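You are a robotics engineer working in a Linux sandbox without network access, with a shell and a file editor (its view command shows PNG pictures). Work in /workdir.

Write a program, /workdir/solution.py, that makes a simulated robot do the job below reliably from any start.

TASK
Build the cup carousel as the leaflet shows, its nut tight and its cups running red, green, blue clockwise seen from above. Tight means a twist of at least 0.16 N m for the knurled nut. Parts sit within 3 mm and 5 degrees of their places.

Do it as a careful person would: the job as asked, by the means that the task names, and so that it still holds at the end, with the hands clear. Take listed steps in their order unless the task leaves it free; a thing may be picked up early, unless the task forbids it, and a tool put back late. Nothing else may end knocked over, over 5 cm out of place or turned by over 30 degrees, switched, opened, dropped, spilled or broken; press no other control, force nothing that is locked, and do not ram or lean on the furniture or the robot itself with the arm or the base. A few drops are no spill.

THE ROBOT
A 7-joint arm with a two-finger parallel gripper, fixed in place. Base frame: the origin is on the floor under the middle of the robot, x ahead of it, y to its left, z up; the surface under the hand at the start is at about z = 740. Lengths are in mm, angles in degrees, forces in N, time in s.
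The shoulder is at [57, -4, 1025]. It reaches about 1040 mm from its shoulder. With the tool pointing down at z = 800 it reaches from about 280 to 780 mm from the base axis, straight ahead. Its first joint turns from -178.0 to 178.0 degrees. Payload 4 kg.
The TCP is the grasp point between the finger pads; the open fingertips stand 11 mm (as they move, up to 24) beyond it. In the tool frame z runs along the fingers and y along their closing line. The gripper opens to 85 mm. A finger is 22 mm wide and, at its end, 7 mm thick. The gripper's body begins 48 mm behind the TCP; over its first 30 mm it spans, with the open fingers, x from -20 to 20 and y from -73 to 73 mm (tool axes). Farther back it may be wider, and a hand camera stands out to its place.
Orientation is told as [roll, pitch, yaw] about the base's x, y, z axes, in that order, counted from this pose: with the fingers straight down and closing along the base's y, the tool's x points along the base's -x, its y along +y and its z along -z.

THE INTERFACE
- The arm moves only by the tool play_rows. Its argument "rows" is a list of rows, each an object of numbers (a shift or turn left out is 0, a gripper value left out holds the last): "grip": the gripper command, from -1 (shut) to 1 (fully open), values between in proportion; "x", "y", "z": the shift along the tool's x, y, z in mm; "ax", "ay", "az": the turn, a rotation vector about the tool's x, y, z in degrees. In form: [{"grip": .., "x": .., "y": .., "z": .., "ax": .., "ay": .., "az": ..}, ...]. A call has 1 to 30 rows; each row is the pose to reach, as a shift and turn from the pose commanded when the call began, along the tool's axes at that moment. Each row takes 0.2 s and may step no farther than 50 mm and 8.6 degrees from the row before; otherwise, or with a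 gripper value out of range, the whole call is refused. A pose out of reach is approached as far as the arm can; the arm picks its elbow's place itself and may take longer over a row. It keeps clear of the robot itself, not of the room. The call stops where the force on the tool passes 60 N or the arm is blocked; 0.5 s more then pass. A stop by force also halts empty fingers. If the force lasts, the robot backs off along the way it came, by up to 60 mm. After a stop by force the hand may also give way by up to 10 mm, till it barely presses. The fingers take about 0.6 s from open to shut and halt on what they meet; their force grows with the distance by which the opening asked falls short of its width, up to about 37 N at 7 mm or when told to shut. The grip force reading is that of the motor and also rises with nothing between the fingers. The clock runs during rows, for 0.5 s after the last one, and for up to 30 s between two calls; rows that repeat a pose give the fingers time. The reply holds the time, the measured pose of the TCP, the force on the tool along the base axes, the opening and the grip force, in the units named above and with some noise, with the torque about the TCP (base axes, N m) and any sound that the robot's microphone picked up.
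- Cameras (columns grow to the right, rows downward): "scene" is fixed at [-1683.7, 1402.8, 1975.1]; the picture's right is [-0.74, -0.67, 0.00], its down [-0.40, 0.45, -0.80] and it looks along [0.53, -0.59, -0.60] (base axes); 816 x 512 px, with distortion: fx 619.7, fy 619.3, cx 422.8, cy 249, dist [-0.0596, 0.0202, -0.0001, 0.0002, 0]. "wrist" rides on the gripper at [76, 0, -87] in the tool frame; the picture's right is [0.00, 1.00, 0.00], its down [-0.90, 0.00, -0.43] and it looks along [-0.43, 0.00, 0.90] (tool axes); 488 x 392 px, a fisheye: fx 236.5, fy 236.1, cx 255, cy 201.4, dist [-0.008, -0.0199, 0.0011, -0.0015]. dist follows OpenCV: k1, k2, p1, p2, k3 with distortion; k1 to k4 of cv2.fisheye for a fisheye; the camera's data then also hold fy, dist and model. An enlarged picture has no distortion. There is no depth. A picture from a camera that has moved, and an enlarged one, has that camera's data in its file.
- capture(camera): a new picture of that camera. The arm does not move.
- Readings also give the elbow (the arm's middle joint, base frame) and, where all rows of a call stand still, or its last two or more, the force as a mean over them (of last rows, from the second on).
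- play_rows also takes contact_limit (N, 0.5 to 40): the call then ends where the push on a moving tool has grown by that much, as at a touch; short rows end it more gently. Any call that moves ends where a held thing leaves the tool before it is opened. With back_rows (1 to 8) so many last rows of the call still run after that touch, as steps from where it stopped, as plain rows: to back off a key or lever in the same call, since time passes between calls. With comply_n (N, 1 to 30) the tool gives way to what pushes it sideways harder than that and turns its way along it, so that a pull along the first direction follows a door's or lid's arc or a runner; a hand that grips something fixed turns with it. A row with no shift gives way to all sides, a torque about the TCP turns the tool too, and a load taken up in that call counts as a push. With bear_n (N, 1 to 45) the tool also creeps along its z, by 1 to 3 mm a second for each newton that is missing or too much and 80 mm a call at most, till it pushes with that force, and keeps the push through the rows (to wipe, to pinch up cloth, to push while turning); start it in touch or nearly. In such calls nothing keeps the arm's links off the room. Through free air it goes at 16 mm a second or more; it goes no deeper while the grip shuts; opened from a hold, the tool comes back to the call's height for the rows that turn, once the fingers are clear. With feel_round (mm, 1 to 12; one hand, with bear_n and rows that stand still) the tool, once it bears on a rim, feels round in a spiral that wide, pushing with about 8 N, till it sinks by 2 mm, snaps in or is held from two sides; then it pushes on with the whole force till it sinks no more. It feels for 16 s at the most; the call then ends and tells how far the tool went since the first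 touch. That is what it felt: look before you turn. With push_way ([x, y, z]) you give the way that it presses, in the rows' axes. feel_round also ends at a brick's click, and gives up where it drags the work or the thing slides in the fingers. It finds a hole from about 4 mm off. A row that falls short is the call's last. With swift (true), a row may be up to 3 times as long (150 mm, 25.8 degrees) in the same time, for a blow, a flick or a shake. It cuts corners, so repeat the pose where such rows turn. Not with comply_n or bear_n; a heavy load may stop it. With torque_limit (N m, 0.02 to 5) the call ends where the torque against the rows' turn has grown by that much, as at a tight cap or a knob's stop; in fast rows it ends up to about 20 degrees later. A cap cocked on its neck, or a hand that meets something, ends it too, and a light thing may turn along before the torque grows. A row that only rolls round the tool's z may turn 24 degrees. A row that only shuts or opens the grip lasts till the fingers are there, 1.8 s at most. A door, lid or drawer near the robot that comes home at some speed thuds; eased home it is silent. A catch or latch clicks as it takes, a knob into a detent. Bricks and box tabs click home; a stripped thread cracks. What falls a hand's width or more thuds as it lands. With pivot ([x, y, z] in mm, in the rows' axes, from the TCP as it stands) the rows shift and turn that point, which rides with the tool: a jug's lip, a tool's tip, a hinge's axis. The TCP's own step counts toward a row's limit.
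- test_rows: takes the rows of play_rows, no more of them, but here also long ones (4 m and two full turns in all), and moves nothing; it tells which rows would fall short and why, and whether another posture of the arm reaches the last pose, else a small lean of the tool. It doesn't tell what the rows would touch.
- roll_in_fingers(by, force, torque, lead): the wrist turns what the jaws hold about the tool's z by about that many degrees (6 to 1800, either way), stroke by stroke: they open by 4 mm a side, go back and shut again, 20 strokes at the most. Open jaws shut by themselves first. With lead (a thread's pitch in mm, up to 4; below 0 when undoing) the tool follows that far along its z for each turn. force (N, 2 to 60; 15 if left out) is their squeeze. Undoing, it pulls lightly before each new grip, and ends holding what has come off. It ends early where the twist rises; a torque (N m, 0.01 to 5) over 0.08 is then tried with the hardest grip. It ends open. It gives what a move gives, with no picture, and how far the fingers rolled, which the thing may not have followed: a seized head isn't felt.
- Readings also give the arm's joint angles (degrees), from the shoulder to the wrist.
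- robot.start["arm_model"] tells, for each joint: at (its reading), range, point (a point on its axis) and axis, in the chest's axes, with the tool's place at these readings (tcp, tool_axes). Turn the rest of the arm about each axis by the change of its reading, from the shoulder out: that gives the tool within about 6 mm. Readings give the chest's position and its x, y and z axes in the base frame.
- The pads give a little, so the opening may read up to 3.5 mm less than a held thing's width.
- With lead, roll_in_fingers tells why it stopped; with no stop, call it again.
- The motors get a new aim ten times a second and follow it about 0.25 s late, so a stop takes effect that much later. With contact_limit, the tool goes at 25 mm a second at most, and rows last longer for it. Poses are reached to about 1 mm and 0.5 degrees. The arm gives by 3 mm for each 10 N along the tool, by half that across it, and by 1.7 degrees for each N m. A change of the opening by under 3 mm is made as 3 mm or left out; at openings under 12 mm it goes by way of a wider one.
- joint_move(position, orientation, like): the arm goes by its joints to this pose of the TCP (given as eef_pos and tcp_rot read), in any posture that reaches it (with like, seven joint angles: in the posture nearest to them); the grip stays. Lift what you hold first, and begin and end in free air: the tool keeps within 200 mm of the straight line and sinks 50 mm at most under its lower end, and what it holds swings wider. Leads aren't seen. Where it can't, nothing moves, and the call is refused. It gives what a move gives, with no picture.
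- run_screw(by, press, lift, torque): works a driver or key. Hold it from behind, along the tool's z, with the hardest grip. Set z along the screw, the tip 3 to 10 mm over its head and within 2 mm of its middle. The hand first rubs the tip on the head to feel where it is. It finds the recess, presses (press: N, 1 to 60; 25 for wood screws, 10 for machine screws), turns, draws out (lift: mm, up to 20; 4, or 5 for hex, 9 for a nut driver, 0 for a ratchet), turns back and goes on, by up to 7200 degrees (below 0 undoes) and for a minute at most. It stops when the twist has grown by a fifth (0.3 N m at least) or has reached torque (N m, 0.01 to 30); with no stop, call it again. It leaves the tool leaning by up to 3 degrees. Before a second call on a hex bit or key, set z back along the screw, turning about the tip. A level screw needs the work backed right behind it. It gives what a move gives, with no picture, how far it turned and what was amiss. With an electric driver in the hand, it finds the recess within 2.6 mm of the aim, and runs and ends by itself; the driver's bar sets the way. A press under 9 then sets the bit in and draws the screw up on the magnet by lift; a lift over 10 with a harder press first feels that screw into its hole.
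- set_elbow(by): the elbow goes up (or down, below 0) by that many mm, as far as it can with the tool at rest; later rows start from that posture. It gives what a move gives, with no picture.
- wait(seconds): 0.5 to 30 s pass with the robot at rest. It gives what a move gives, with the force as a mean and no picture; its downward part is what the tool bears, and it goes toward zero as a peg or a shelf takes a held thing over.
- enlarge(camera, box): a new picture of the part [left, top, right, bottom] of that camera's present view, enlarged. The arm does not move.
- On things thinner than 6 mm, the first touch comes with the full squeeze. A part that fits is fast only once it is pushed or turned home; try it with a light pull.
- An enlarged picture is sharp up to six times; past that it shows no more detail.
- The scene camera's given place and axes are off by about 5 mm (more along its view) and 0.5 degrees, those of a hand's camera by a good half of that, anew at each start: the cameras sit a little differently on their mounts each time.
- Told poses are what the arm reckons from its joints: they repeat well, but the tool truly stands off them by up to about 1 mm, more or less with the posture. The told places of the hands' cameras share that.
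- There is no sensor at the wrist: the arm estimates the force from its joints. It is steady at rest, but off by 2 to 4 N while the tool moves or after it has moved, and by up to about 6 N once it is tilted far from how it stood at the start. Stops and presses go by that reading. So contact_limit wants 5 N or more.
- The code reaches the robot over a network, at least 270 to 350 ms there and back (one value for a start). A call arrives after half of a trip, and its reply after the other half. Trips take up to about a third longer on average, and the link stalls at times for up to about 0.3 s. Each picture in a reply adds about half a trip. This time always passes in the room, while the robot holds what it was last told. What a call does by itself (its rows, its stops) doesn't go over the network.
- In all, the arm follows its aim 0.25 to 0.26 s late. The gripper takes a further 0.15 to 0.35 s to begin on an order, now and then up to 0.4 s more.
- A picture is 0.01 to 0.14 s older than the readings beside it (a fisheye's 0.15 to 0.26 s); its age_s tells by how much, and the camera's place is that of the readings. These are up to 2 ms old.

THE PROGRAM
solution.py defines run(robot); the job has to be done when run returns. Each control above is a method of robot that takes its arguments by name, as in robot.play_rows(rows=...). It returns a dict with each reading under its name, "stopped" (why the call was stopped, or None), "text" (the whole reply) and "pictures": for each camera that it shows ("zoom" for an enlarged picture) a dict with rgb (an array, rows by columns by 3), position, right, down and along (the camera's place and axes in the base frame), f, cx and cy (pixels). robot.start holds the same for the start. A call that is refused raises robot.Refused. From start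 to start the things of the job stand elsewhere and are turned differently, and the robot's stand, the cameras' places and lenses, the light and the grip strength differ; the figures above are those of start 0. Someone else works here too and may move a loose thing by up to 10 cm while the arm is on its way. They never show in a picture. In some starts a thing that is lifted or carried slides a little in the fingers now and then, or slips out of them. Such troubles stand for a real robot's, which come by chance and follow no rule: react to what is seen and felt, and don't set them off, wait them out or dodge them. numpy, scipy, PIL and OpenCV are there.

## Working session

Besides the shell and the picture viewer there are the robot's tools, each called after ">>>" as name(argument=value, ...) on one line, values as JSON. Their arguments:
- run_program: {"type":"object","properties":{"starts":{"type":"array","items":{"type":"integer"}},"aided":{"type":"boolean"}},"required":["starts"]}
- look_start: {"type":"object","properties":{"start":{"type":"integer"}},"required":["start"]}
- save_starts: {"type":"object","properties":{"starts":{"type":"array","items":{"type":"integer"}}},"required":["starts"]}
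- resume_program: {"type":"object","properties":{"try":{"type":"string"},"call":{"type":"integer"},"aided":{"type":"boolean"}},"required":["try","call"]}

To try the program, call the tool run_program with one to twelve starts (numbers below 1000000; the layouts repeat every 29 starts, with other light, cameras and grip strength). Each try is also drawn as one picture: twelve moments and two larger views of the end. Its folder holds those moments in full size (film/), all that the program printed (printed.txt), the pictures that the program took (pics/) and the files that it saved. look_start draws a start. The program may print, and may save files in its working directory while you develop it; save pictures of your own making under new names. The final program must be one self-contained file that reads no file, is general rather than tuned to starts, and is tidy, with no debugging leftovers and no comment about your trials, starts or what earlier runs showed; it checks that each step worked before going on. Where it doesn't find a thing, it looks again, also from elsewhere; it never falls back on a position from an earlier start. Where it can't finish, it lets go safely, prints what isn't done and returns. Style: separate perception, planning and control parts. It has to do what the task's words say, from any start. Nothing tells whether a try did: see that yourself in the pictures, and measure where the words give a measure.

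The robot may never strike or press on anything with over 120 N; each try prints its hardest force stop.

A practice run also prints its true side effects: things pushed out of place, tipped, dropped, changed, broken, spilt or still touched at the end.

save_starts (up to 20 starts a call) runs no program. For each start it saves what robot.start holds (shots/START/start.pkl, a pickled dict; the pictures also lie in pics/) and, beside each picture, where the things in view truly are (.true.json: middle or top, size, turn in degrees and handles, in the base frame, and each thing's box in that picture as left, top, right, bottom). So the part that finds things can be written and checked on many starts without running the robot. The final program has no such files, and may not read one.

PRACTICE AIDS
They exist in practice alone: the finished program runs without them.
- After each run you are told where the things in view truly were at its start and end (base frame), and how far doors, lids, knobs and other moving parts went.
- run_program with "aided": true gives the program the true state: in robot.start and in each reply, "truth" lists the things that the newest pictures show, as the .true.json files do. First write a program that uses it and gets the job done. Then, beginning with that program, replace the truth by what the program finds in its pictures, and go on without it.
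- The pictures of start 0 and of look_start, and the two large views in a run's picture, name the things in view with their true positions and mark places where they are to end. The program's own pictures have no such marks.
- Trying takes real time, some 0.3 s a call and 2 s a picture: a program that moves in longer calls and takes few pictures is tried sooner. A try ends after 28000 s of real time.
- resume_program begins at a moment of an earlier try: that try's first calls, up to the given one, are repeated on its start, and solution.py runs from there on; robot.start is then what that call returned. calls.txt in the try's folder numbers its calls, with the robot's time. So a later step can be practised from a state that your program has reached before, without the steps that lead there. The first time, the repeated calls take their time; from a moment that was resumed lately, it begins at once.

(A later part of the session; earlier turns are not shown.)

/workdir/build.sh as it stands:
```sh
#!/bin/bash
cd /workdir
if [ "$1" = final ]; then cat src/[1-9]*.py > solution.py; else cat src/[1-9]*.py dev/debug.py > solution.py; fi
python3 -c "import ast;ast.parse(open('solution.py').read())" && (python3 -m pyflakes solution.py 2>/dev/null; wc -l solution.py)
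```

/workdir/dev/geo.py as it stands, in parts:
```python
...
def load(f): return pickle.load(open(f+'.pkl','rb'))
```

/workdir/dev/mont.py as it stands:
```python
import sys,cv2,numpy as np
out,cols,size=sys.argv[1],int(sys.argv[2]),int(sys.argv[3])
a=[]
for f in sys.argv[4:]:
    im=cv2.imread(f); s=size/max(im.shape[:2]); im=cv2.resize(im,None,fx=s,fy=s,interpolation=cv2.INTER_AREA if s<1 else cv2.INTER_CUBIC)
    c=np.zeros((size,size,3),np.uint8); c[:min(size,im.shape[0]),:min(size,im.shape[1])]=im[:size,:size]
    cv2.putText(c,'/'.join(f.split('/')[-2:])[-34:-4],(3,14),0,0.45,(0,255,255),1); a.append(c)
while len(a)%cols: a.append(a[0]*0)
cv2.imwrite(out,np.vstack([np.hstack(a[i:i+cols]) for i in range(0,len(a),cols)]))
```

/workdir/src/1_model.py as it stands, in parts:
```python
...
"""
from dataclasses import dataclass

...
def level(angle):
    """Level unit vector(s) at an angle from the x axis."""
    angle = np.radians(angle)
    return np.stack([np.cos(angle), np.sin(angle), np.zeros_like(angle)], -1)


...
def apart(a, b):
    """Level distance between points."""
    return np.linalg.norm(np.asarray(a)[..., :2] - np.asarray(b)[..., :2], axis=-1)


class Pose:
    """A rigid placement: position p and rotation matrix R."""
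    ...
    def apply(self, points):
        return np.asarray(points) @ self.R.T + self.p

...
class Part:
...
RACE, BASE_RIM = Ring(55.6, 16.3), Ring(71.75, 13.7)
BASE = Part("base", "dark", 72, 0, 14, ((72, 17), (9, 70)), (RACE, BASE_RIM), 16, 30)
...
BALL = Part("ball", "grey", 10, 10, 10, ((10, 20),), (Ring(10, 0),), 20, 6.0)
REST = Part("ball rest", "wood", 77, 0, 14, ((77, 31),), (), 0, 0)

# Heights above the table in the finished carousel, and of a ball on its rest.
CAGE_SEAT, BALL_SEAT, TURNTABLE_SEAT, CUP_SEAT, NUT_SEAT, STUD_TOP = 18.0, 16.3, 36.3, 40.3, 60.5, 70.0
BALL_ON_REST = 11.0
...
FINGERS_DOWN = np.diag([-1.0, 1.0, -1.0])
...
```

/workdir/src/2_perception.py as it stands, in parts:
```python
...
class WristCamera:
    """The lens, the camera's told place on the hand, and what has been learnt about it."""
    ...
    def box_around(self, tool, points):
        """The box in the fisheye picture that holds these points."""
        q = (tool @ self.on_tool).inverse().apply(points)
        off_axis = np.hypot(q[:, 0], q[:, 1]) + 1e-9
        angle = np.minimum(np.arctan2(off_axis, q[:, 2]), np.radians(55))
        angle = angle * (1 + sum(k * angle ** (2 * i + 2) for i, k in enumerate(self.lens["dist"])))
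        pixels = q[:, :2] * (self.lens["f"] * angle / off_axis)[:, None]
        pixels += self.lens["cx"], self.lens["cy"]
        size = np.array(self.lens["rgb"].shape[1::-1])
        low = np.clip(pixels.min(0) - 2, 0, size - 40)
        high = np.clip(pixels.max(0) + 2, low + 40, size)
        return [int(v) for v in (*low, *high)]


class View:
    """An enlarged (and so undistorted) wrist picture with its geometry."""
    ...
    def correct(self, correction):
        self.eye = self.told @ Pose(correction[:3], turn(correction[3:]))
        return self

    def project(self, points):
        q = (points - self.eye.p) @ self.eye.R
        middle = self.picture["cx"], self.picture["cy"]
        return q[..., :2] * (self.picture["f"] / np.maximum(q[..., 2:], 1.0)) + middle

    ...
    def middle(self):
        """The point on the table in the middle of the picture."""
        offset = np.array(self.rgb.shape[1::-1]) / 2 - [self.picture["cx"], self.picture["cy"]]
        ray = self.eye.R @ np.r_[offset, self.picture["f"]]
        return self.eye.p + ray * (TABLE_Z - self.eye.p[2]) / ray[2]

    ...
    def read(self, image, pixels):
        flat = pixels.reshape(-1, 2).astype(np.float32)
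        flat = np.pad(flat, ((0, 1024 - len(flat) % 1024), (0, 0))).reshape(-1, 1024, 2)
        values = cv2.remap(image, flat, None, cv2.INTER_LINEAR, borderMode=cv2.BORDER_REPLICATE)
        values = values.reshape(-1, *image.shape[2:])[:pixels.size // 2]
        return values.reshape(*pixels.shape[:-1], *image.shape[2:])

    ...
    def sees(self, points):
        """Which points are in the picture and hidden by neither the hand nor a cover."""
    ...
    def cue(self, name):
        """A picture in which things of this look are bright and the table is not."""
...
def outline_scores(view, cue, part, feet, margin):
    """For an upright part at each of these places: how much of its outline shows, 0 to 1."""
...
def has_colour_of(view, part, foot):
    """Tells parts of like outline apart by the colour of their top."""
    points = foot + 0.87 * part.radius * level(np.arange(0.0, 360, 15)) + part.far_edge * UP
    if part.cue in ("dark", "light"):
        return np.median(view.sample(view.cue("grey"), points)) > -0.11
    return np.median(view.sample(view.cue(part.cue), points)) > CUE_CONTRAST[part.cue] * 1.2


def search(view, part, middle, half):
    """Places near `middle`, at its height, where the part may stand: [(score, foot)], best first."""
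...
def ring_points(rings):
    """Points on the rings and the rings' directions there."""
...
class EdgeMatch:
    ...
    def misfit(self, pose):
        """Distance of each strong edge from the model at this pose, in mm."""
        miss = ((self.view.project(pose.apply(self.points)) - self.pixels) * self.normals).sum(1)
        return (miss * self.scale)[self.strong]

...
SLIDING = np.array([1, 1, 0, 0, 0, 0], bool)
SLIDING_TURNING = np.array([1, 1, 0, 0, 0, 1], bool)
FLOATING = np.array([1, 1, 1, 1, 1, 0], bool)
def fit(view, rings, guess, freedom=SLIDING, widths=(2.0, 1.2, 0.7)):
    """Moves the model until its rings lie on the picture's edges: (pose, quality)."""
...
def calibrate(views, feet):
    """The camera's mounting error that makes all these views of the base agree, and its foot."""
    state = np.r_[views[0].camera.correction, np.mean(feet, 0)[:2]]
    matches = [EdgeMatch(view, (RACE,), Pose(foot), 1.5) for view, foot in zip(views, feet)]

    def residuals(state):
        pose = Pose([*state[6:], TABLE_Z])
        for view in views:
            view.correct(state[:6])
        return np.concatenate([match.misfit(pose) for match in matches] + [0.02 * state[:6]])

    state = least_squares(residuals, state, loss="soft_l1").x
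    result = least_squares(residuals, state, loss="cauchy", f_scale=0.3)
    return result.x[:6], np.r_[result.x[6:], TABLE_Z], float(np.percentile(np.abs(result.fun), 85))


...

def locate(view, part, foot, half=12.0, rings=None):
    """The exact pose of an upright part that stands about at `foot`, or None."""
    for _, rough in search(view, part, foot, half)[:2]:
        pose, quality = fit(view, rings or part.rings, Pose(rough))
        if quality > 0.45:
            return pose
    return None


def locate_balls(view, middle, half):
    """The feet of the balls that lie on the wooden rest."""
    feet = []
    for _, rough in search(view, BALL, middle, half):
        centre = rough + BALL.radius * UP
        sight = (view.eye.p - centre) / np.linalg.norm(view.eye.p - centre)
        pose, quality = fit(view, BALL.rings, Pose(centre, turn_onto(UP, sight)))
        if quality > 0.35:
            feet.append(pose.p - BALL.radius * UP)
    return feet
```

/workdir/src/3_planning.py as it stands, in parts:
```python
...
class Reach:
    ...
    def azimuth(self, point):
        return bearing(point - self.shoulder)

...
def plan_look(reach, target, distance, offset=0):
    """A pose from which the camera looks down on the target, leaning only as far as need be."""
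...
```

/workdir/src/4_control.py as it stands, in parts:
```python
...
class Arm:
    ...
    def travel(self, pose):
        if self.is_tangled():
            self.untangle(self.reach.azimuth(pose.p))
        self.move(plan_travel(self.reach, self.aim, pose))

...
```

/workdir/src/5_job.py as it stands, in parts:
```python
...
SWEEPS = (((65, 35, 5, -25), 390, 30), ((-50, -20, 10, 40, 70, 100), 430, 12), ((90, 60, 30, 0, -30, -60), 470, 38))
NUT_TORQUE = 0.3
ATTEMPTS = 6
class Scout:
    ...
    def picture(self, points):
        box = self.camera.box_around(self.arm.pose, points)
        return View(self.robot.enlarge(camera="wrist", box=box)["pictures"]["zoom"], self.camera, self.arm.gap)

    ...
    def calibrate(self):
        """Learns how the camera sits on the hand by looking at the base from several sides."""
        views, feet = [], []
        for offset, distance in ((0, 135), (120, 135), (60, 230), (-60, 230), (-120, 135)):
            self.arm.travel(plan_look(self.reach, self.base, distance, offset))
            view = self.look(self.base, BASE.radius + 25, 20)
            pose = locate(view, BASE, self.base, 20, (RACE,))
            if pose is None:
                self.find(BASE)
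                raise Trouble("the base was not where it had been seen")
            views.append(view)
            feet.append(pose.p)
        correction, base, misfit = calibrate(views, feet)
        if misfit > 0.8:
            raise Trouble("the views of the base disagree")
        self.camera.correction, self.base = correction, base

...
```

View /tmp/m.png

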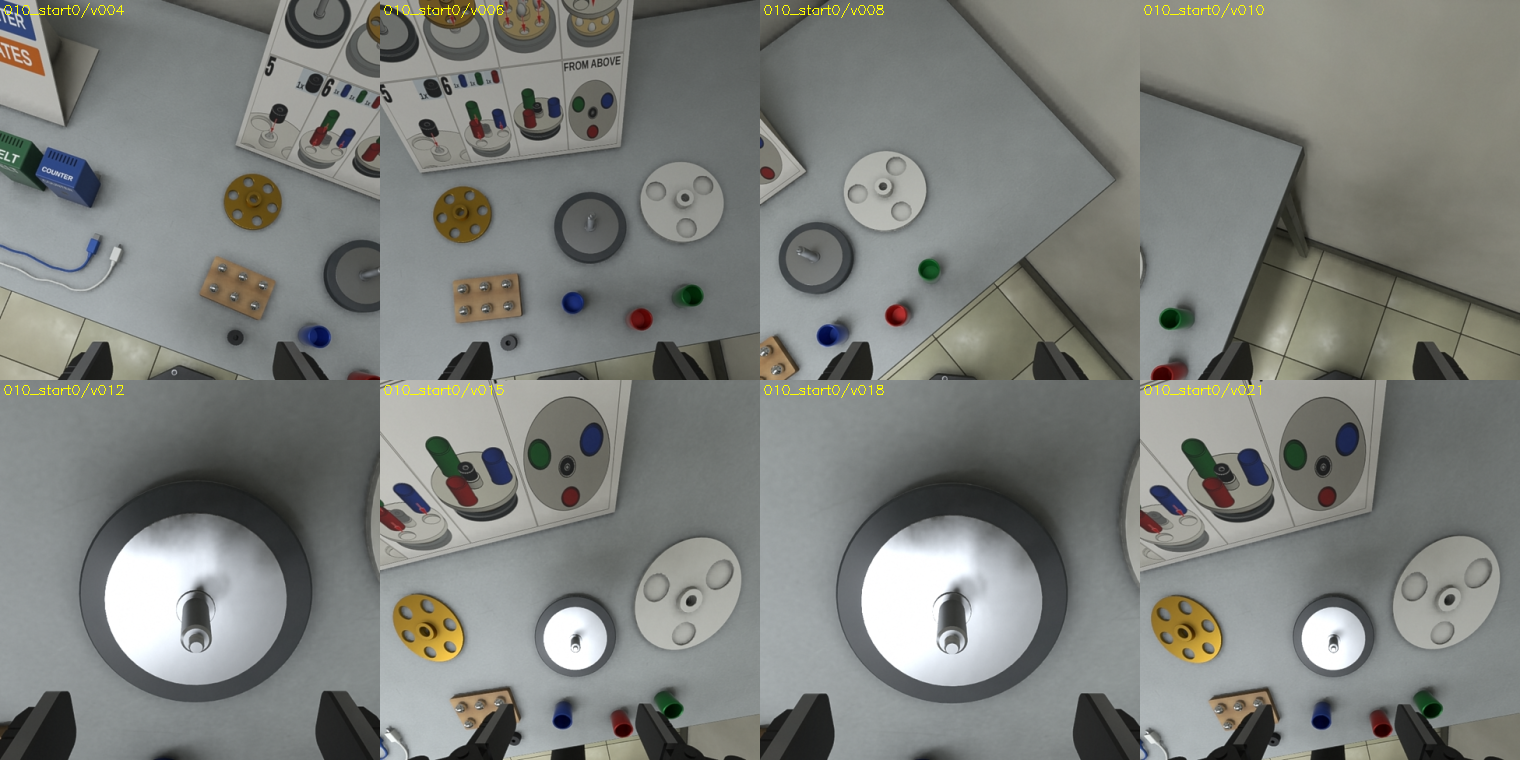

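```bash
cd /workdir && python3 - <<'EOF'
p='src/2_perception.py'; s=open(p).read()
s=s.replace('''def locate(view, part, foot, half=12.0, rings=None):''','''def locate(view, part, foot, half=12.0, rings=None, freedom=SLIDING):''')
s=s.replace('''fit(view, rings or part.rings, Pose(rough))''','''fit(view, rings or part.rings, Pose(rough), freedom)''')
s=s.replace('''SLIDING_TURNING =''','''SHIFTING = np.array([1, 1, 1, 0, 0, 0], bool)
SLIDING_TURNING =''')
open(p,'w').write(s)
p='src/5_job.py'; s=open(p).read()
s=s.replace("self.base, 20, (RACE,))","self.base, 20, (RACE,), SHIFTING)")
open(p,'w').write(s)
EOF
cat > dev/off.py <<'EOF'
"""offline access to the pictures of a run: from off import *; v=view('runs/010_start0',12)"""
import glob,pickle,os
exec("".join(open(f).read() for f in sorted(glob.glob('/workdir/src/[1-9]*.py'))))
_c={}
def meta(run):
    if run not in _c: _c[run]=pickle.load(open(run+'/meta.pkl','rb'))
    return _c[run]
def view(run,n):
    M=meta(run); m=M['meta'][n]
    tool=Pose(M['tool'][0],Rotation.from_euler('xyz',M['tool'][1],degrees=True).as_matrix()@FINGERS_DOWN)
    cam=WristCamera(M['lens'],tool); cam.correction=m['corr']; cam.white=m['white']
    v=View(dict(m['pic'],rgb=cv2.imread('%s/v%03d.png'%(run,n))[...,::-1].copy()),cam,m['gap']); v.m=m
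    return v
def draw(v,items,scale=1.5):
    im=cv2.resize(v.picture['rgb'][...,::-1],None,fx=scale,fy=scale,interpolation=cv2.INTER_CUBIC).copy()
    for rings,pose in items:
        P=pose.apply(ring_points(rings)[0]); s=v.sees(P)
        for q,k in zip(v.project(P),s): cv2.circle(im,tuple(int(round(x)) for x in (q+.5)*scale-.5),1,(0,255,0) if k else (0,0,255),-1)
    return im
def tile(ims,cols,size,out='/tmp/m.png'):
    a=[]
    for im in ims:
        s=size/max(im.shape[:2]); im=cv2.resize(im,None,fx=s,fy=s,interpolation=cv2.INTER_AREA)
        c=np.zeros((size,size,3),np.uint8); c[:im.shape[0],:im.shape[1]]=im[:size,:size]; a.append(c)
    while len(a)%cols: a.append(a[0]*0)
    cv2.imwrite(out,np.vstack([np.hstack(a[i:i+cols]) for i in range(0,len(a),cols)]))
np.set_printoptions(precision=2,suppress=True,linewidth=200)
EOF
./build.sh
```

```text
1308 solution.py
```

>>> run_program(starts=[0,1], aided=true)

```text
start 0: the program ran to its end; ended at 186 s after 103 calls; force stops 0; side effects: none; picture: runs/011_start0/film.png
truly, at the start (base frame, mm): carousel base middle [577.0, 318.0, 775.0], turned -132.0 degrees; ball cage middle [453.0, 550.0, 748.0], turned -44.0 degrees; bearing ball middle [301.0, 420.0, 761.0], turned -49.0 degrees; bearing ball middle [329.0, 388.0, 761.0], turned -49.0 degrees; bearing ball middle [356.0, 357.0, 761.0], turned -49.0 degrees; bearing ball middle [332.0, 447.0, 761.0], turned -49.0 degrees; bearing ball middle [360.0, 416.0, 761.0], turned -49.0 degrees; bearing ball middle [388.0, 384.0, 761.0], turned -49.0 degrees; turntable middle [729.0, 197.0, 752.0], turned -48.0 degrees; sorting cup middle [477.0, 140.0, 762.0], turned 80.0 degrees; sorting cup middle [566.0, 88.0, 762.0],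 turned 165.0 degrees; sorting cup middle [430.0, 258.0, 762.0], turned -156.0 degrees; knurled nut middle [299.0, 316.0, 748.0], turned 38.0 degrees
truly, at the end (base frame, mm): carousel base middle [577.0, 318.0, 775.0], turned -132.0 degrees; ball cage middle [578.0, 318.0, 768.0], turned -68.0 degrees; bearing ball middle [301.0, 420.0, 761.0], turned -49.0 degrees; bearing ball middle [329.0, 388.0, 761.0], turned -49.0 degrees; bearing ball middle [356.0, 357.0, 761.0], turned -49.0 degrees; bearing ball middle [332.0, 447.0, 761.0], turned -49.0 degrees; bearing ball middle [360.0, 416.0, 761.0], turned -49.0 degrees; bearing ball middle [388.0, 384.0, 761.0], turned -49.0 degrees; turntable middle [729.0, 197.0, 752.0], turned -48.0 degrees; sorting cup middle [477.0, 140.0, 762.0], turned 80.0 degrees; sorting cup middle [566.0, 88.0, 762.0], turned 165.0 degrees; sorting cup middle [430.0, 258.0, 762.0], turned -156.0 degrees; knurled nut middle [299.0, 316.0, 748.0], turned 38.0 degrees; ball rest middle [344.0, 402.0, 747.0], turned -49.0 degrees; white plug middle [158.0, 568.0, 747.0], turned -45.0 degrees; blue plug middle [124.0, 605.0, 747.0], turned -45.0 degrees
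ball 1: no ball is seen on the rest
ball 1: no ball is seen on the rest
ball 1: no ball is seen on the rest
ball 1: no ball is seen on the rest
ball 1: no ball is seen on the rest
ball 1: no ball is seen on the rest
Stopped (too many attempts failed). Not done: ball 1, ball 2, ball 3, ball 4, ball 5, ball 6, the turntable, the nut, the red cup, the green cup, the blue cup, the last check.
calls 103 pics 38 clock 185.7 cpu 6

start 1: the program ran to its end; ended at 176 s after 102 calls; force stops 0; side effects: none; picture: runs/011_start1/film.png
truly, at the start (base frame, mm): carousel base middle [558.0, 304.0, 775.0], turned -133.0 degrees; ball cage middle [444.0, 508.0, 748.0], turned 29.0 degrees; bearing ball middle [283.0, 296.0, 761.0], turned -46.0 degrees; bearing ball middle [312.0, 265.0, 761.0], turned -46.0 degrees; bearing ball middle [342.0, 235.0, 761.0], turned -46.0 degrees; bearing ball middle [313.0, 325.0, 761.0], turned -46.0 degrees; bearing ball middle [343.0, 295.0, 761.0], turned -46.0 degrees; bearing ball middle [372.0, 265.0, 761.0], turned -46.0 degrees; turntable middle [745.0, 174.0, 752.0], turned -46.0 degrees; sorting cup middle [621.0, 13.0, 762.0], turned 175.0 degrees; sorting cup middle [433.0, 227.0, 762.0], turned 50.0 degrees; sorting cup middle [229.0, 425.0, 762.0], turned 83.0 degrees; knurled nut middle [487.0, 146.0, 748.0], turned -25.0 degrees; ball rest middle [327.0, 280.0, 747.0], turned -46.0 degrees
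truly, at the end (base frame, mm): carousel base middle [558.0, 304.0, 775.0], turned -133.0 degrees; ball cage middle [558.0, 304.0, 768.0], turned 8.0 degrees; bearing ball middle [283.0, 296.0, 761.0], turned -46.0 degrees; bearing ball middle [312.0, 265.0, 761.0], turned -46.0 degrees; bearing ball middle [342.0, 235.0, 761.0], turned -46.0 degrees; bearing ball middle [313.0, 325.0, 761.0], turned -46.0 degrees; bearing ball middle [343.0, 295.0, 761.0], turned -46.0 degrees; bearing ball middle [372.0, 265.0, 761.0], turned -46.0 degrees; turntable middle [745.0, 174.0, 752.0], turned -46.0 degrees; sorting cup middle [621.0, 13.0, 762.0], turned 175.0 degrees; sorting cup middle [433.0, 227.0, 762.0], turned 50.0 degrees; sorting cup middle [229.0, 425.0, 762.0], turned 83.0 degrees; knurled nut middle [487.0, 146.0, 748.0], turned -25.0 degrees; ball rest middle [327.0, 280.0, 747.0], turned -46.0 degrees; white plug middle [158.0, 568.0, 747.0], turned -45.0 degrees; blue plug middle [124.0, 605.0, 747.0], turned -45.0 degrees
ball 1: no ball is seen on the rest
ball 1: no ball is seen on the rest
ball 1: no ball is seen on the rest
ball 1: no ball is seen on the rest
ball 1: no ball is seen on the rest
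ball 1: no ball is seen on the rest
Stopped (too many attempts failed). Not done: ball 1, ball 2, ball 3, ball 4, ball 5, ball 6, the turntable, the nut, the red cup, the green cup, the blue cup, the last check.
calls 102 pics 38 clock 175.7 cpu 6
```

```bash
cd /workdir && cut -c1-200 runs/011_start0/log.txt | sed -n '20,105p' | grep -v TEXT; python3 dev/mont.py /tmp/m.png 4 380 $(ls runs/011_start0/v*.png | sed -n '10,17p')
```

```text
#11 31.2 play {'rows': 23} [578.9, 318.9, 874.3] F [0.5, 0.2, -0.5] g 85.3 0.1 j [37, 49, 13, 63, -11, 69, 6]  move<travel<calibrate<get_ready
#12 PIC [151, 71, 355, 265] look<calibrate<get_ready<_battempt
    fit r56 n1 [577.89, 317.37, 736.62] lean 0.0 d=[-2.59, -0.77, -3.38] q=1.00
#13 37.6 play {'rows': 25} [578.4, 319.7, 874.7] F [1.4, 0.6, 0.6] g 85.3 0.1 j [25, 50, -15, 63, 13, 69, 112]  move<travel<calibrate<get_ready
#14 PIC [152, 70, 357, 264] look<calibrate<get_ready<_battempt
    fit r56 n1 [579.16, 319.25, 736.86] lean 0.0 d=[1.13, -1.35, -3.14] q=0.98
#15 41.7 play {'rows': 13} [578.3, 320.1, 969.8] F [1.7, 2.0, -1.0] g 85.3 0.0 j [31, 45, -1, 53, 1, 82, 60]  move<travel<calibrate<get_ready
#16 PIC [179, 79, 329, 223] look<calibrate<get_ready<_battempt
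    fit r56 n1 [579.13, 317.91, 736.77] lean 0.0 d=[-0.23, -1.35, -3.23] q=1.00
#17 48.2 play {'rows': 25} [578.2, 319.7, 970.0] F [1.5, 0.4, -1.0] g 85.3 0.0 j [42, 46, 24, 54, -17, 84, -50]  move<travel<calibrate<get_ready
#18 PIC [179, 79, 329, 222] look<calibrate<get_ready<_battempt
    fit r56 n1 [576.63, 318.42, 736.48] lean 0.0 d=[-1.6, 0.28, -3.52] q=1.00
#19 52.3 play {'rows': 13} [578.3, 320.1, 874.8] F [1.8, 0.7, 0.3] g 85.3 0.0 j [47, 52, 35, 63, -28, 73, -103]  move<travel<calibrate<get_ready
#20 PIC [152, 71, 356, 265] look<calibrate<get_ready<_battempt
    fit r56 n1 [576.95, 319.52, 736.78] lean 0.0 d=[-0.16, 1.39, -3.22] q=1.00
    calibrate ([3.73, 1.39, -2.74, 0.15, -1.57, 3.45], [577.97, 318.81, 740.0], 0.12)
===== the ball cage
    plan_grip ('ball cage', [1.5, 54.5, 15.0])
#21 54.1 play {'rows': {'grip': 1.0}} [578.4, 320.1, 875.1] F [1.6, 1.0, -0.1] g 85.3 0.1 j [47, 52, 35, 63, -28, 73, -103]  set_gap<pick<mount_disc<_battempt
#22 58.3 play {'rows': 16} [507.6, 426.3, 880.4] F [1.0, -0.3, -0.4] g 85.3 0.0 j [58, 48, 23, 66, -12, 64, -54]  move<travel<pick<mount_disc
#23 62.4 play {'rows': 16} [438.7, 529.5, 871.3] F [0.3, 0.1, -0.3] g 85.3 0.1 j [55, 45, 1, 74, -1, 46, 1]  move<travel<pick<mount_disc
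#24 PIC [92, 14, 414, 334] look<pick<mount_disc<_battempt
    best_place ('ball cage', [452.0, 551.0])
#25 PIC [169, 98, 338, 267] look<pick<mount_disc<_battempt
    fit r59 n3 [452.72, 550.53, 740.0] lean 0.0 d=[0.06, 0.1, 0.0] q=0.70
#26 65.1 play {'rows': {'grip': 0.03529411764705892}} [438.7, 529.6, 871.5] F [0.3, 0.0, -0.4] g 44.5 0.1 j [55, 45, 1, 74, -1, 46, 1]  set_gap<take<pick<mount_disc
#27 66.9 play {'rows': 5} [449.3, 546.2, 820.2] F [1.1, 0.6, 1.0] g 44.5 0.1 j [55, 51, 2, 72, -2, 42, 1]  move<travel<take<pick<mount_disc
#28 68.6 play {'rows': 4} [449.1, 546.0, 794.8] F [1.0, 0.7, 1.0] g 44.5 0.0 j [55, 53, 2, 73, -2, 39, 1]  move<take<pick<mount_disc
#29 PIC [145, 111, 363, 322] look<take<pick<mount_disc
    fit r59 n3 [452.22, 550.16, 740.0] lean 0.0 d=[-0.13, -1.11, 0.0] q=0.88
#30 70.7 play {'rows': 3} [448.4, 544.9, 795.3] F [0.9, 1.0, -0.2] g 44.5 0.0 j [55, 53, 1, 73, -2, 39, 2]  move<take<pick<mount_disc
#31 73.0 play {'rows': 7, 'contact_limit': 7} [452.6, 549.8, 772.7] F [0.5, 1.4, 0.0] g 44.5 0.1 j [55, 55, 1, 72, -2, 37, 2]  lower<take<pick<mount_disc
#32 75.1 play {'rows': {'grip': -1.0}} [452.5, 550.3, 773.0] F [1.1, -0.3, 1.6] g 29.6 37.3 j [55, 55, 1, 72, -2, 38, 2]  set_gap<grasp<take<pick<mount_disc
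    plan_carry [[452, 550, 8], [466, 507, 20], [480, 464, 8], [494, 422, 24], [508, 379, 51], [522, 336, 77], [536, 293, 80]]
#33 76.7 play {'rows': 3} [452.0, 550.0, 780.3] F [1.7, 0.8, -4.9] g 29.6 36.9 j [55, 55, 1, 72, -2, 38, 2]  move<carry<mount_disc
#34 82.3 play {'rows': 24} [536.7, 294.1, 852.8] F [-0.2, 1.2, -5.3] g 29.6 37.4 j [35, 36, 6, 97, -6, 32, 5]  move<carry<mount_disc
#35 PIC [150, 73, 358, 328] mount_disc<_battempt
    fit r59 n3 [536.34, 294.87, 818.42] lean 1.3 d=[-0.4, 0.54, -1.13] q=0.79
    fit r59 n3 [536.35, 294.87, 818.42] lean 1.4 d=[-0.39, 0.54, 1.87] q=0.79
    fit r59 n3 [536.33, 294.87, 818.42] lean 1.4 d=[-0.4, 0.54, 4.87] q=0.80
    fit r56 n2 [578.04, 317.94, 740.0] lean 0.0 d=[0.07, -0.87, 0.0] q=1.00
#36 85.0 play {'rows': 6} [579.3, 317.9, 852.2] F [-1.1, -0.8, -5.0] g 29.6 37.0 j [35, 42, 6, 85, -6, 39, 4]  move<mount_disc
#37 86.6 play {'rows': 3} [579.2, 317.9, 846.5] F [0.8, 0.1, -4.1] g 29.6 36.3 j [35, 42, 6, 85, -6, 39, 4]  move<settle<mount_disc
#38 91.7 play {'rows': 21, 'contact_limit': 9} [578.5, 318.8, 793.3] F [-2.7, 1.7, 1.6] g 29.6 36.8 j [34, 47, 5, 88, -6, 32, 5]  lower<mount_disc
#39 94.1 play {'rows': {'grip': -0.0117647058823529}} [578.5, 318.7, 793.4] F [0.1, 1.5, -0.6] g 42.2 0.0 j [34, 47, 5, 88, -6, 32, 5]  set_gap<release<mount_disc<_battempt
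#40 96.2 play {'rows': 6} [575.1, 316.0, 833.9] F [0.5, 0.7, -0.7] g 42.2 0.1 j [34, 43, 5, 87, -6, 36, 5]  move<release<mount_disc
#41 98.0 play {'rows': 4} [578.1, 317.7, 897.1] F [0.6, 0.4, -0.3] g 42.2 0.0 j [34, 48, 6, 61, -5, 71, 3]  move<travel<look_at_carousel<mount_disc
#42 99.9 play {'rows': {'grip': 1.0}} [578.0, 317.7, 896.7] F [0.7, 0.5, -0.1] g 85.3 0.0 j [34, 48, 6, 61, -5, 71, 3]  set_gap<look_at_carousel<mount_disc<_battempt
#43 PIC [146, 63, 360, 267] look<look_at_carousel<mount_disc<_battempt
    fit r59 n1 [577.97, 318.22, 758.0] lean 0.0 d=[-0.07, 0.28, 0.0] q=0.72
    fit r59 n7 [577.23, 318.2, 758.0] lean 0.0 d=[-0.74, -0.02, 0.0] q=0.55
===== ball 1
#44 102.1 play {'rows': 3} [578.0, 317.7, 896.7] F [0.7, 0.4, -0.2] g 85.3 0.0 j [34, 48, 6, 61, -5, 71, 3]  move<travel<look_at_carousel<mount_ball
#45 103.2 play {'rows': {'grip': 1.0}} [578.0, 317.7, 896.7] F [0.6, 0.2, 0.0] g 85.3 0.0 j [34, 48, 6, 61, -5, 71, 3]  set_gap<look_at_carousel<mount_ball<_battempt
#46 PIC [146, 63, 360, 267] look<look_at_carousel<mount_ball<_battempt
    fit r59 n1 [578.0, 318.19, 758.0] lean 0.0 d=[-0.04, 0.25, 0.0] q=0.69
    fit r59 n7 [577.24, 318.2, 758.0] lean 0.0 d=[-0.77, 0.01, 0.0] q=0.56
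#47 106.9 play {'rows': 11} [347.0, 398.9, 890.4] F [0.8, 1.9, -1.4] g 85.3 0.0 j [54, 33, -1, 91, 1, 56, -1]  move<travel<mount_ball
#48 PIC [91, 0, 418, 301] look<mount_ball<_battempt
    best_place ('ball rest', [347.0, 404.0])
    best_place ('nut', [294.0, 322.0])
#49 PIC [156, 75, 345, 255] look<mount_ball<_battempt
#50 109.4 play {'rows': {'grip': 1.0}} [347.3, 398.8, 890.2] F [0.9, 1.7, -1.6] g 85.3 0.0 j [54, 33, -1, 91, 1, 56, -1]  set_gap<find<mount_ball<_battempt
#51 111.2 play {'rows': 5} [347.3, 404.2, 980.3] F [1.7, 0.2, -2.4] g 85.3 0.1 j [54, 28, 0, 82, 0, 70, 0]  move<travel<find<mount_ball
#52 PIC [115, 1, 395, 272] look<find<mount_ball<_battempt
    best_place ('ball rest', [346.0, 403.0])
!!!!! ball 1 Trouble('no ball is seen on the rest')
#53 113.5 play {'rows': 3} [347.3, 404.1, 980.0] F [1.8, 0.0, -2.3] g 85.3 0.1 j [54, 28, 0, 82, 0, 70, 0]  move<rise<let_go<_battempt
===== ball 1
#54 116.6 play {'rows': 11} [578.1, 317.3, 898.5] F [-0.9, 0.8, -0.6] g 85.3 0.0 j [34, 48, 6, 61, -4, 72, 3]  move<travel<look_at_carousel<mount_ball
#55 117.7 play {'rows': {'grip': 1.0}} [577.9, 317.4, 898.3] F [-0.9, 0.7, -0.4] g 85.3 0.1 j [34, 48, 6, 61, -4, 72, 3]  set_gap<look_at_carousel<mount_ball<_battempt
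#56 PIC [147, 63, 360, 265] look<look_at_carousel<mount_ball<_battempt
    fit r59 n1 [577.99, 318.11, 758.0] lean 0.0 d=[-0.04, 0.17, 0.0] q=0.96
    fit r59 n7 [577.39, 317.99, 758.0] lean 0.0 d=[-0.6, -0.12, 0.0] q=0.59
#57 121.4 play {'rows': 11} [345.0, 402.8, 889.2] F [1.2, -0.4, -0.9] g 85.3 0.0 j [55, 34, 0, 90, 0, 56, 0]  move<travel<mount_ball
#58 PIC [90, 0, 420, 300] look<mount_ball<_battempt
    best_place ('ball rest', [347.0, 404.0])
```

View /tmp/m.png

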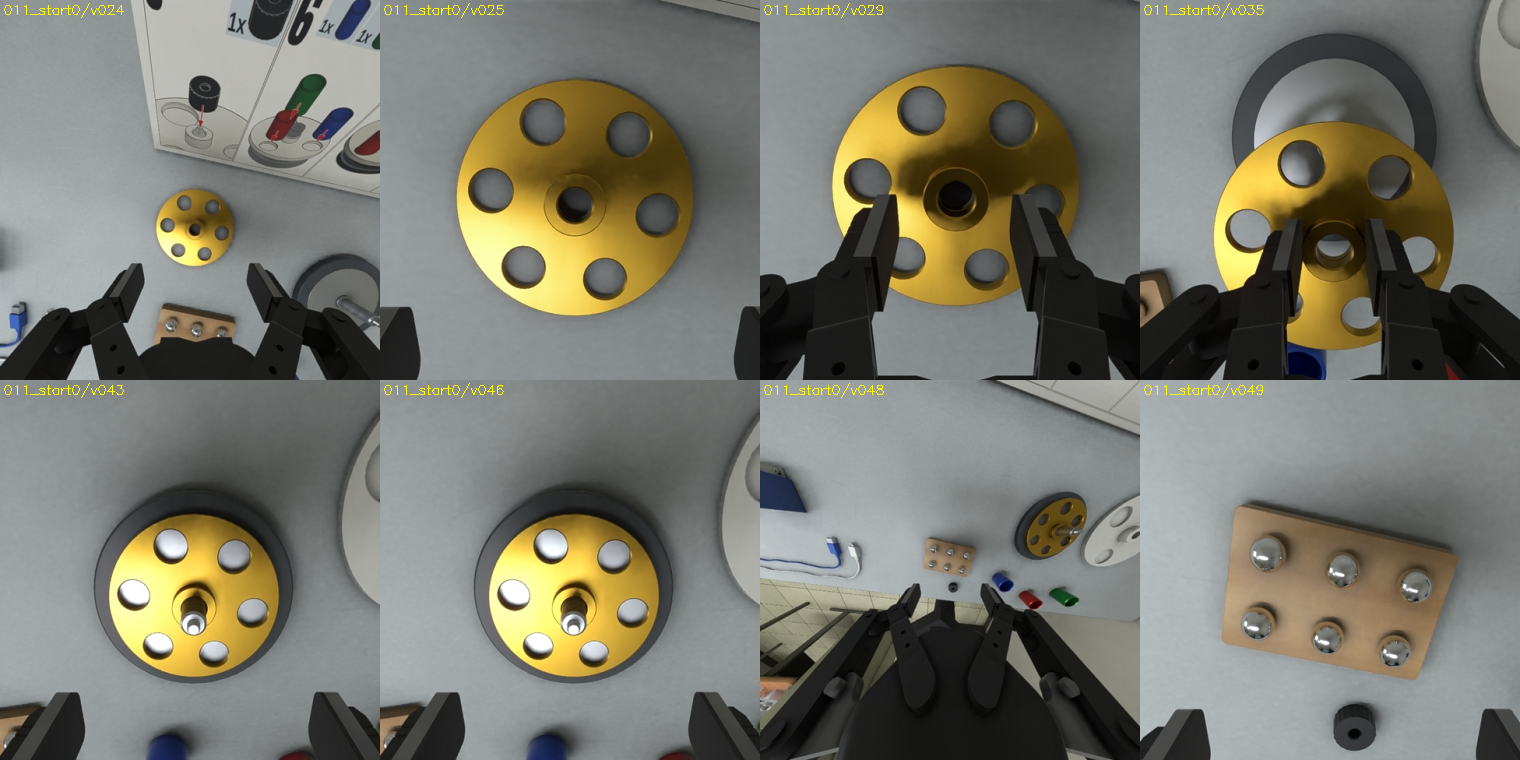

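```bash
cd /workdir && cat > /tmp/t.py <<'EOF'
import sys; sys.path.insert(0,'dev')
from off import *
ims=[]
for run,n in (('runs/011_start0',49),('runs/011_start1',None)):
    if n is None: n=[k for k,m in meta(run)['meta'].items() if 'mount_ball' in m['who'] and 'carousel' not in m['who']][1]
    v=view(run,n); v.correct(np.zeros(6))
    T=[np.array(t['centre']) for t in v.m['truth'] if 'ball' in t['name'] and 'bear' in t['name']]
    c=v.cue('grey'); print(v.camera.white)
    print(outline_scores(v,c,BALL,np.array(T)-[0,0,10],2.0))
    ims+= [draw(v,[(BALL.rings,Pose(t)) for t in T]), cv2.cvtColor(np.clip(255+c*1000,0,255).astype(np.uint8),cv2.COLOR_GRAY2BGR), cv2.cvtColor(np.clip(100+v.cue('wood')*1500,0,255).astype(np.uint8),cv2.COLOR_GRAY2BGR)]
tile(ims,3,520)
EOF
python3 /tmp/t.py
```

```text
[0.97 1.01 1.01]
[0.7  0.6  0.6  0.81 0.48 0.73]
[1.01 1.03 0.96]
[0.49 0.24 0.35 0.65 0.23 0.31]
```

View /tmp/m.png

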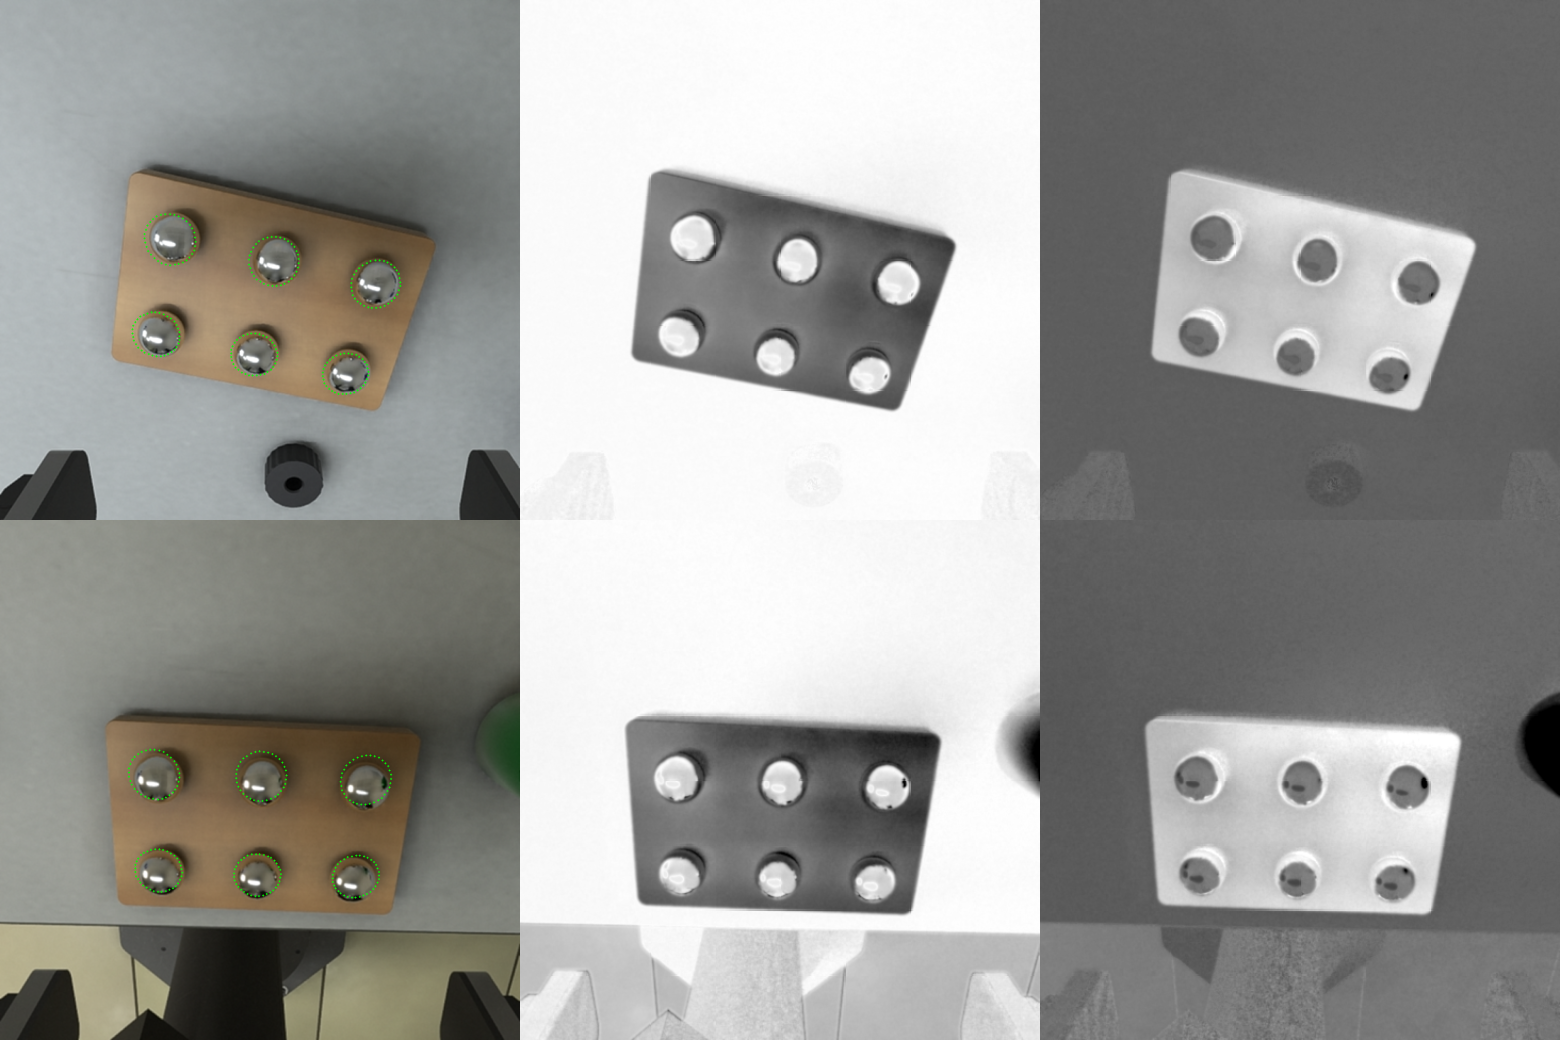

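```bash
cd /workdir && python3 - <<'EOF'
p='src/1_model.py'; s=open(p).read()
s=s.replace("from dataclasses import dataclass","from dataclasses import dataclass, replace")
s=s.replace('''REST = Part(''','''# A ball's rim mirrors what it lies on; this is the grey patch that is left in its middle.
BALL_GLEAM = replace(BALL, radius=8.4, near_edge=12.5, far_edge=12.5)
REST = Part(''')
s=s.replace("= 18.0, 16.3,","= 20.0, 16.3,")
open(p,'w').write(s)
p='src/2_perception.py'; s=open(p).read()
s=s.replace('''    if part.cue in ("dark", "light"):
        return np.median''','''    if part.cue in ("dark", "light", "grey"):
        return np.median''')
i=s.index("def locate_balls")
s=s[:i]+'''def locate_balls(view, middle, half):
    """The feet of the balls that lie on the wooden rest."""
    return [foot for score, foot in search(view, BALL_GLEAM, middle, half) if score > 0.7]
'''
s=s.replace('''        return np.concatenate([match.misfit(pose) for match in matches] + [0.02 * state[:6]])
''','''        mounting = np.tile(state[:6] * [0.02, 0.02, 0.02, 0.25, 0.25, 0.25], 100)
        return np.concatenate([match.misfit(pose) for match in matches] + [mounting])
''')
s=s.replace("np.percentile(np.abs(result.fun), 85)","np.percentile(np.abs(result.fun[:-600]), 85)")
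s=s.replace("np.minimum(np.arctan2(off_axis, q[:, 2]), np.radians(55))","np.minimum(np.arctan2(off_axis, q[:, 2]), np.radians(50))")
s=s.replace('''        high = np.clip(pixels.max(0) + 2, low + 40, size)
''','''        high = np.clip(pixels.max(0) + 2, low + 40, size)
        trim = np.maximum(high - low - 1.15 * self.lens["f"], 0) / 2
        low, high = low + trim, high - trim
''')
open(p,'w').write(s)
p='src/5_job.py'; s=open(p).read()
s=s.replace('''        for offset, distance in ((0, 135), (120, 135), (60, 230), (-60, 230), (-120, 135)):
            self.arm.travel(plan_look(self.reach, self.base, distance, offset))
''','''        for offset, distance, aside in CALIBRATION_VIEWS:
            target = self.base + aside * level(self.reach.azimuth(self.base) + offset + 90)
            self.arm.travel(plan_look(self.reach, target, distance, offset))
''')
s=s.replace('''NUT_TORQUE =''','''CALIBRATION_VIEWS = ((-60, 230, -70), (-120, 135, 0), (0, 140, -60), (120, 135, 0), (60, 230, 70), (0, 140, 60))
NUT_TORQUE =''')
open(p,'w').write(s)
EOF
cat > /tmp/t.py <<'EOF'
import sys; sys.path.insert(0,'dev')
from off import *
for run,n in (('runs/011_start0',49),('runs/011_start1',None)):
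    ks=[k for k,m in meta(run)['meta'].items() if 'calibrate' in m['who']]
    vs=[view(run,k) for k in ks]; b=vs[0].m['base']
    c=calibrate(vs,[locate(v,BASE,b,20,(RACE,),SHIFTING).p for v in vs]); print(c)
    if n is None: n=[k for k,m in meta(run)['meta'].items() if 'mount_ball' in m['who'] and 'carousel' not in m['who']][1]
    v=view(run,n); v.correct(c[0])
    T=np.array([t['centre'] for t in v.m['truth'] if 'ball' in t['name'] and 'bear' in t['name']])
    for s,f in search(v,BALL_GLEAM,T.mean(0)-[0,0,10],65): print(round(s,2),f-T[apart(T,f).argmin()])
EOF
python3 /tmp/t.py; ./build.sh
```

```text
(array([-1.08,  1.12, -3.31,  0.1 ,  0.01,  0.03]), array([578.03, 318.77, 740.  ]), 0.12302023230582644)
1.0 [  0.56  -0.89 -10.  ]
1.0 [  0.95   0.58 -10.  ]
1.0 [ -0.81  -0.44 -10.  ]
1.0 [  0.87   0.57 -10.  ]
1.0 [ -0.77  -0.5  -10.  ]
1.0 [  0.6    1.17 -10.  ]
(array([-0.82, -2.03, -4.37, -0.21,  0.21,  0.11]), array([557.89, 303.53, 740.  ]), 0.17344293407096673)
1.0 [ -0.12  -0.74 -10.  ]
1.0 [  0.23   0.07 -10.  ]
1.0 [  0.2   0.1 -10. ]
1.0 [  0.62  -0.13 -10.  ]
1.0 [  1.1    0.52 -10.  ]
0.98 [  1.75  -1.58 -10.  ]
1308 solution.py
```

>>> run_program(starts=[0,1], aided=true)

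```text
start 0: the program ran to its end; ended at 725 s after 292 calls; force stops 0; side effects: none; picture: runs/012_start0/film.png
truly, at the start (base frame, mm): carousel base middle [577.0, 318.0, 775.0], turned -132.0 degrees; ball cage middle [453.0, 550.0, 748.0], turned -44.0 degrees; bearing ball middle [301.0, 420.0, 761.0], turned -49.0 degrees; bearing ball middle [329.0, 388.0, 761.0], turned -49.0 degrees; bearing ball middle [356.0, 357.0, 761.0], turned -49.0 degrees; bearing ball middle [332.0, 447.0, 761.0], turned -49.0 degrees; bearing ball middle [360.0, 416.0, 761.0], turned -49.0 degrees; bearing ball middle [388.0, 384.0, 761.0], turned -49.0 degrees; turntable middle [729.0, 197.0, 752.0], turned -48.0 degrees; sorting cup middle [477.0, 140.0, 762.0], turned 80.0 degrees; sorting cup middle [566.0, 88.0, 762.0], turned 165.0 degrees; sorting cup middle [430.0, 258.0, 762.0], turned -156.0 degrees; knurled nut middle [299.0, 316.0, 748.0], turned 38.0 degrees
truly, at the end (base frame, mm): carousel base middle [577.0, 318.0, 775.0], turned -132.0 degrees; turntable middle [577.0, 319.0, 789.0], turned -36.0 degrees; sorting cup middle [634.0, 313.0, 803.0], turned 133.0 degrees; sorting cup middle [545.0, 274.0, 803.0], turned -131.0 degrees; sorting cup middle [555.0, 371.0, 803.0], turned -154.0 degrees; knurled nut middle [578.0, 319.0, 810.0], turned 137.0 degrees; leaflet middle [687.0, 586.0, 873.0], turned -47.0 degrees; ball rest middle [344.0, 402.0, 747.0], turned -49.0 degrees
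The carousel is built.
calls 292 pics 78 clock 724.8 cpu 12

start 1: the program ran to its end; ended at 728 s after 300 calls; force stops 0; side effects: none; picture: runs/012_start1/film.png
truly, at the start (base frame, mm): carousel base middle [558.0, 304.0, 775.0], turned -133.0 degrees; ball cage middle [444.0, 508.0, 748.0], turned 29.0 degrees; bearing ball middle [283.0, 296.0, 761.0], turned -46.0 degrees; bearing ball middle [312.0, 265.0, 761.0], turned -46.0 degrees; bearing ball middle [342.0, 235.0, 761.0], turned -46.0 degrees; bearing ball middle [313.0, 325.0, 761.0], turned -46.0 degrees; bearing ball middle [343.0, 295.0, 761.0], turned -46.0 degrees; bearing ball middle [372.0, 265.0, 761.0], turned -46.0 degrees; turntable middle [745.0, 174.0, 752.0], turned -46.0 degrees; sorting cup middle [621.0, 13.0, 762.0], turned 175.0 degrees; sorting cup middle [433.0, 227.0, 762.0], turned 50.0 degrees; sorting cup middle [229.0, 425.0, 762.0], turned 83.0 degrees; knurled nut middle [487.0, 146.0, 748.0], turned -25.0 degrees; ball rest middle [327.0, 280.0, 747.0], turned -46.0 degrees
truly, at the end (base frame, mm): carousel base middle [558.0, 304.0, 775.0], turned -133.0 degrees; ball cage middle [558.0, 304.0, 768.0], turned 6.0 degrees; turntable middle [558.0, 304.0, 789.0], turned -30.0 degrees; sorting cup middle [615.0, 305.0, 803.0], turned -113.0 degrees; sorting cup middle [530.0, 256.0, 803.0], turned 92.0 degrees; sorting cup middle [529.0, 352.0, 803.0], turned 142.0 degrees; knurled nut middle [558.0, 304.0, 810.0], turned 167.0 degrees; ball rest middle [327.0, 278.0, 747.0], turned -46.0 degrees; leaflet middle [694.0, 597.0, 873.0], turned -43.0 degrees
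The carousel is built.
calls 300 pics 78 clock 728.0 cpu 13
```

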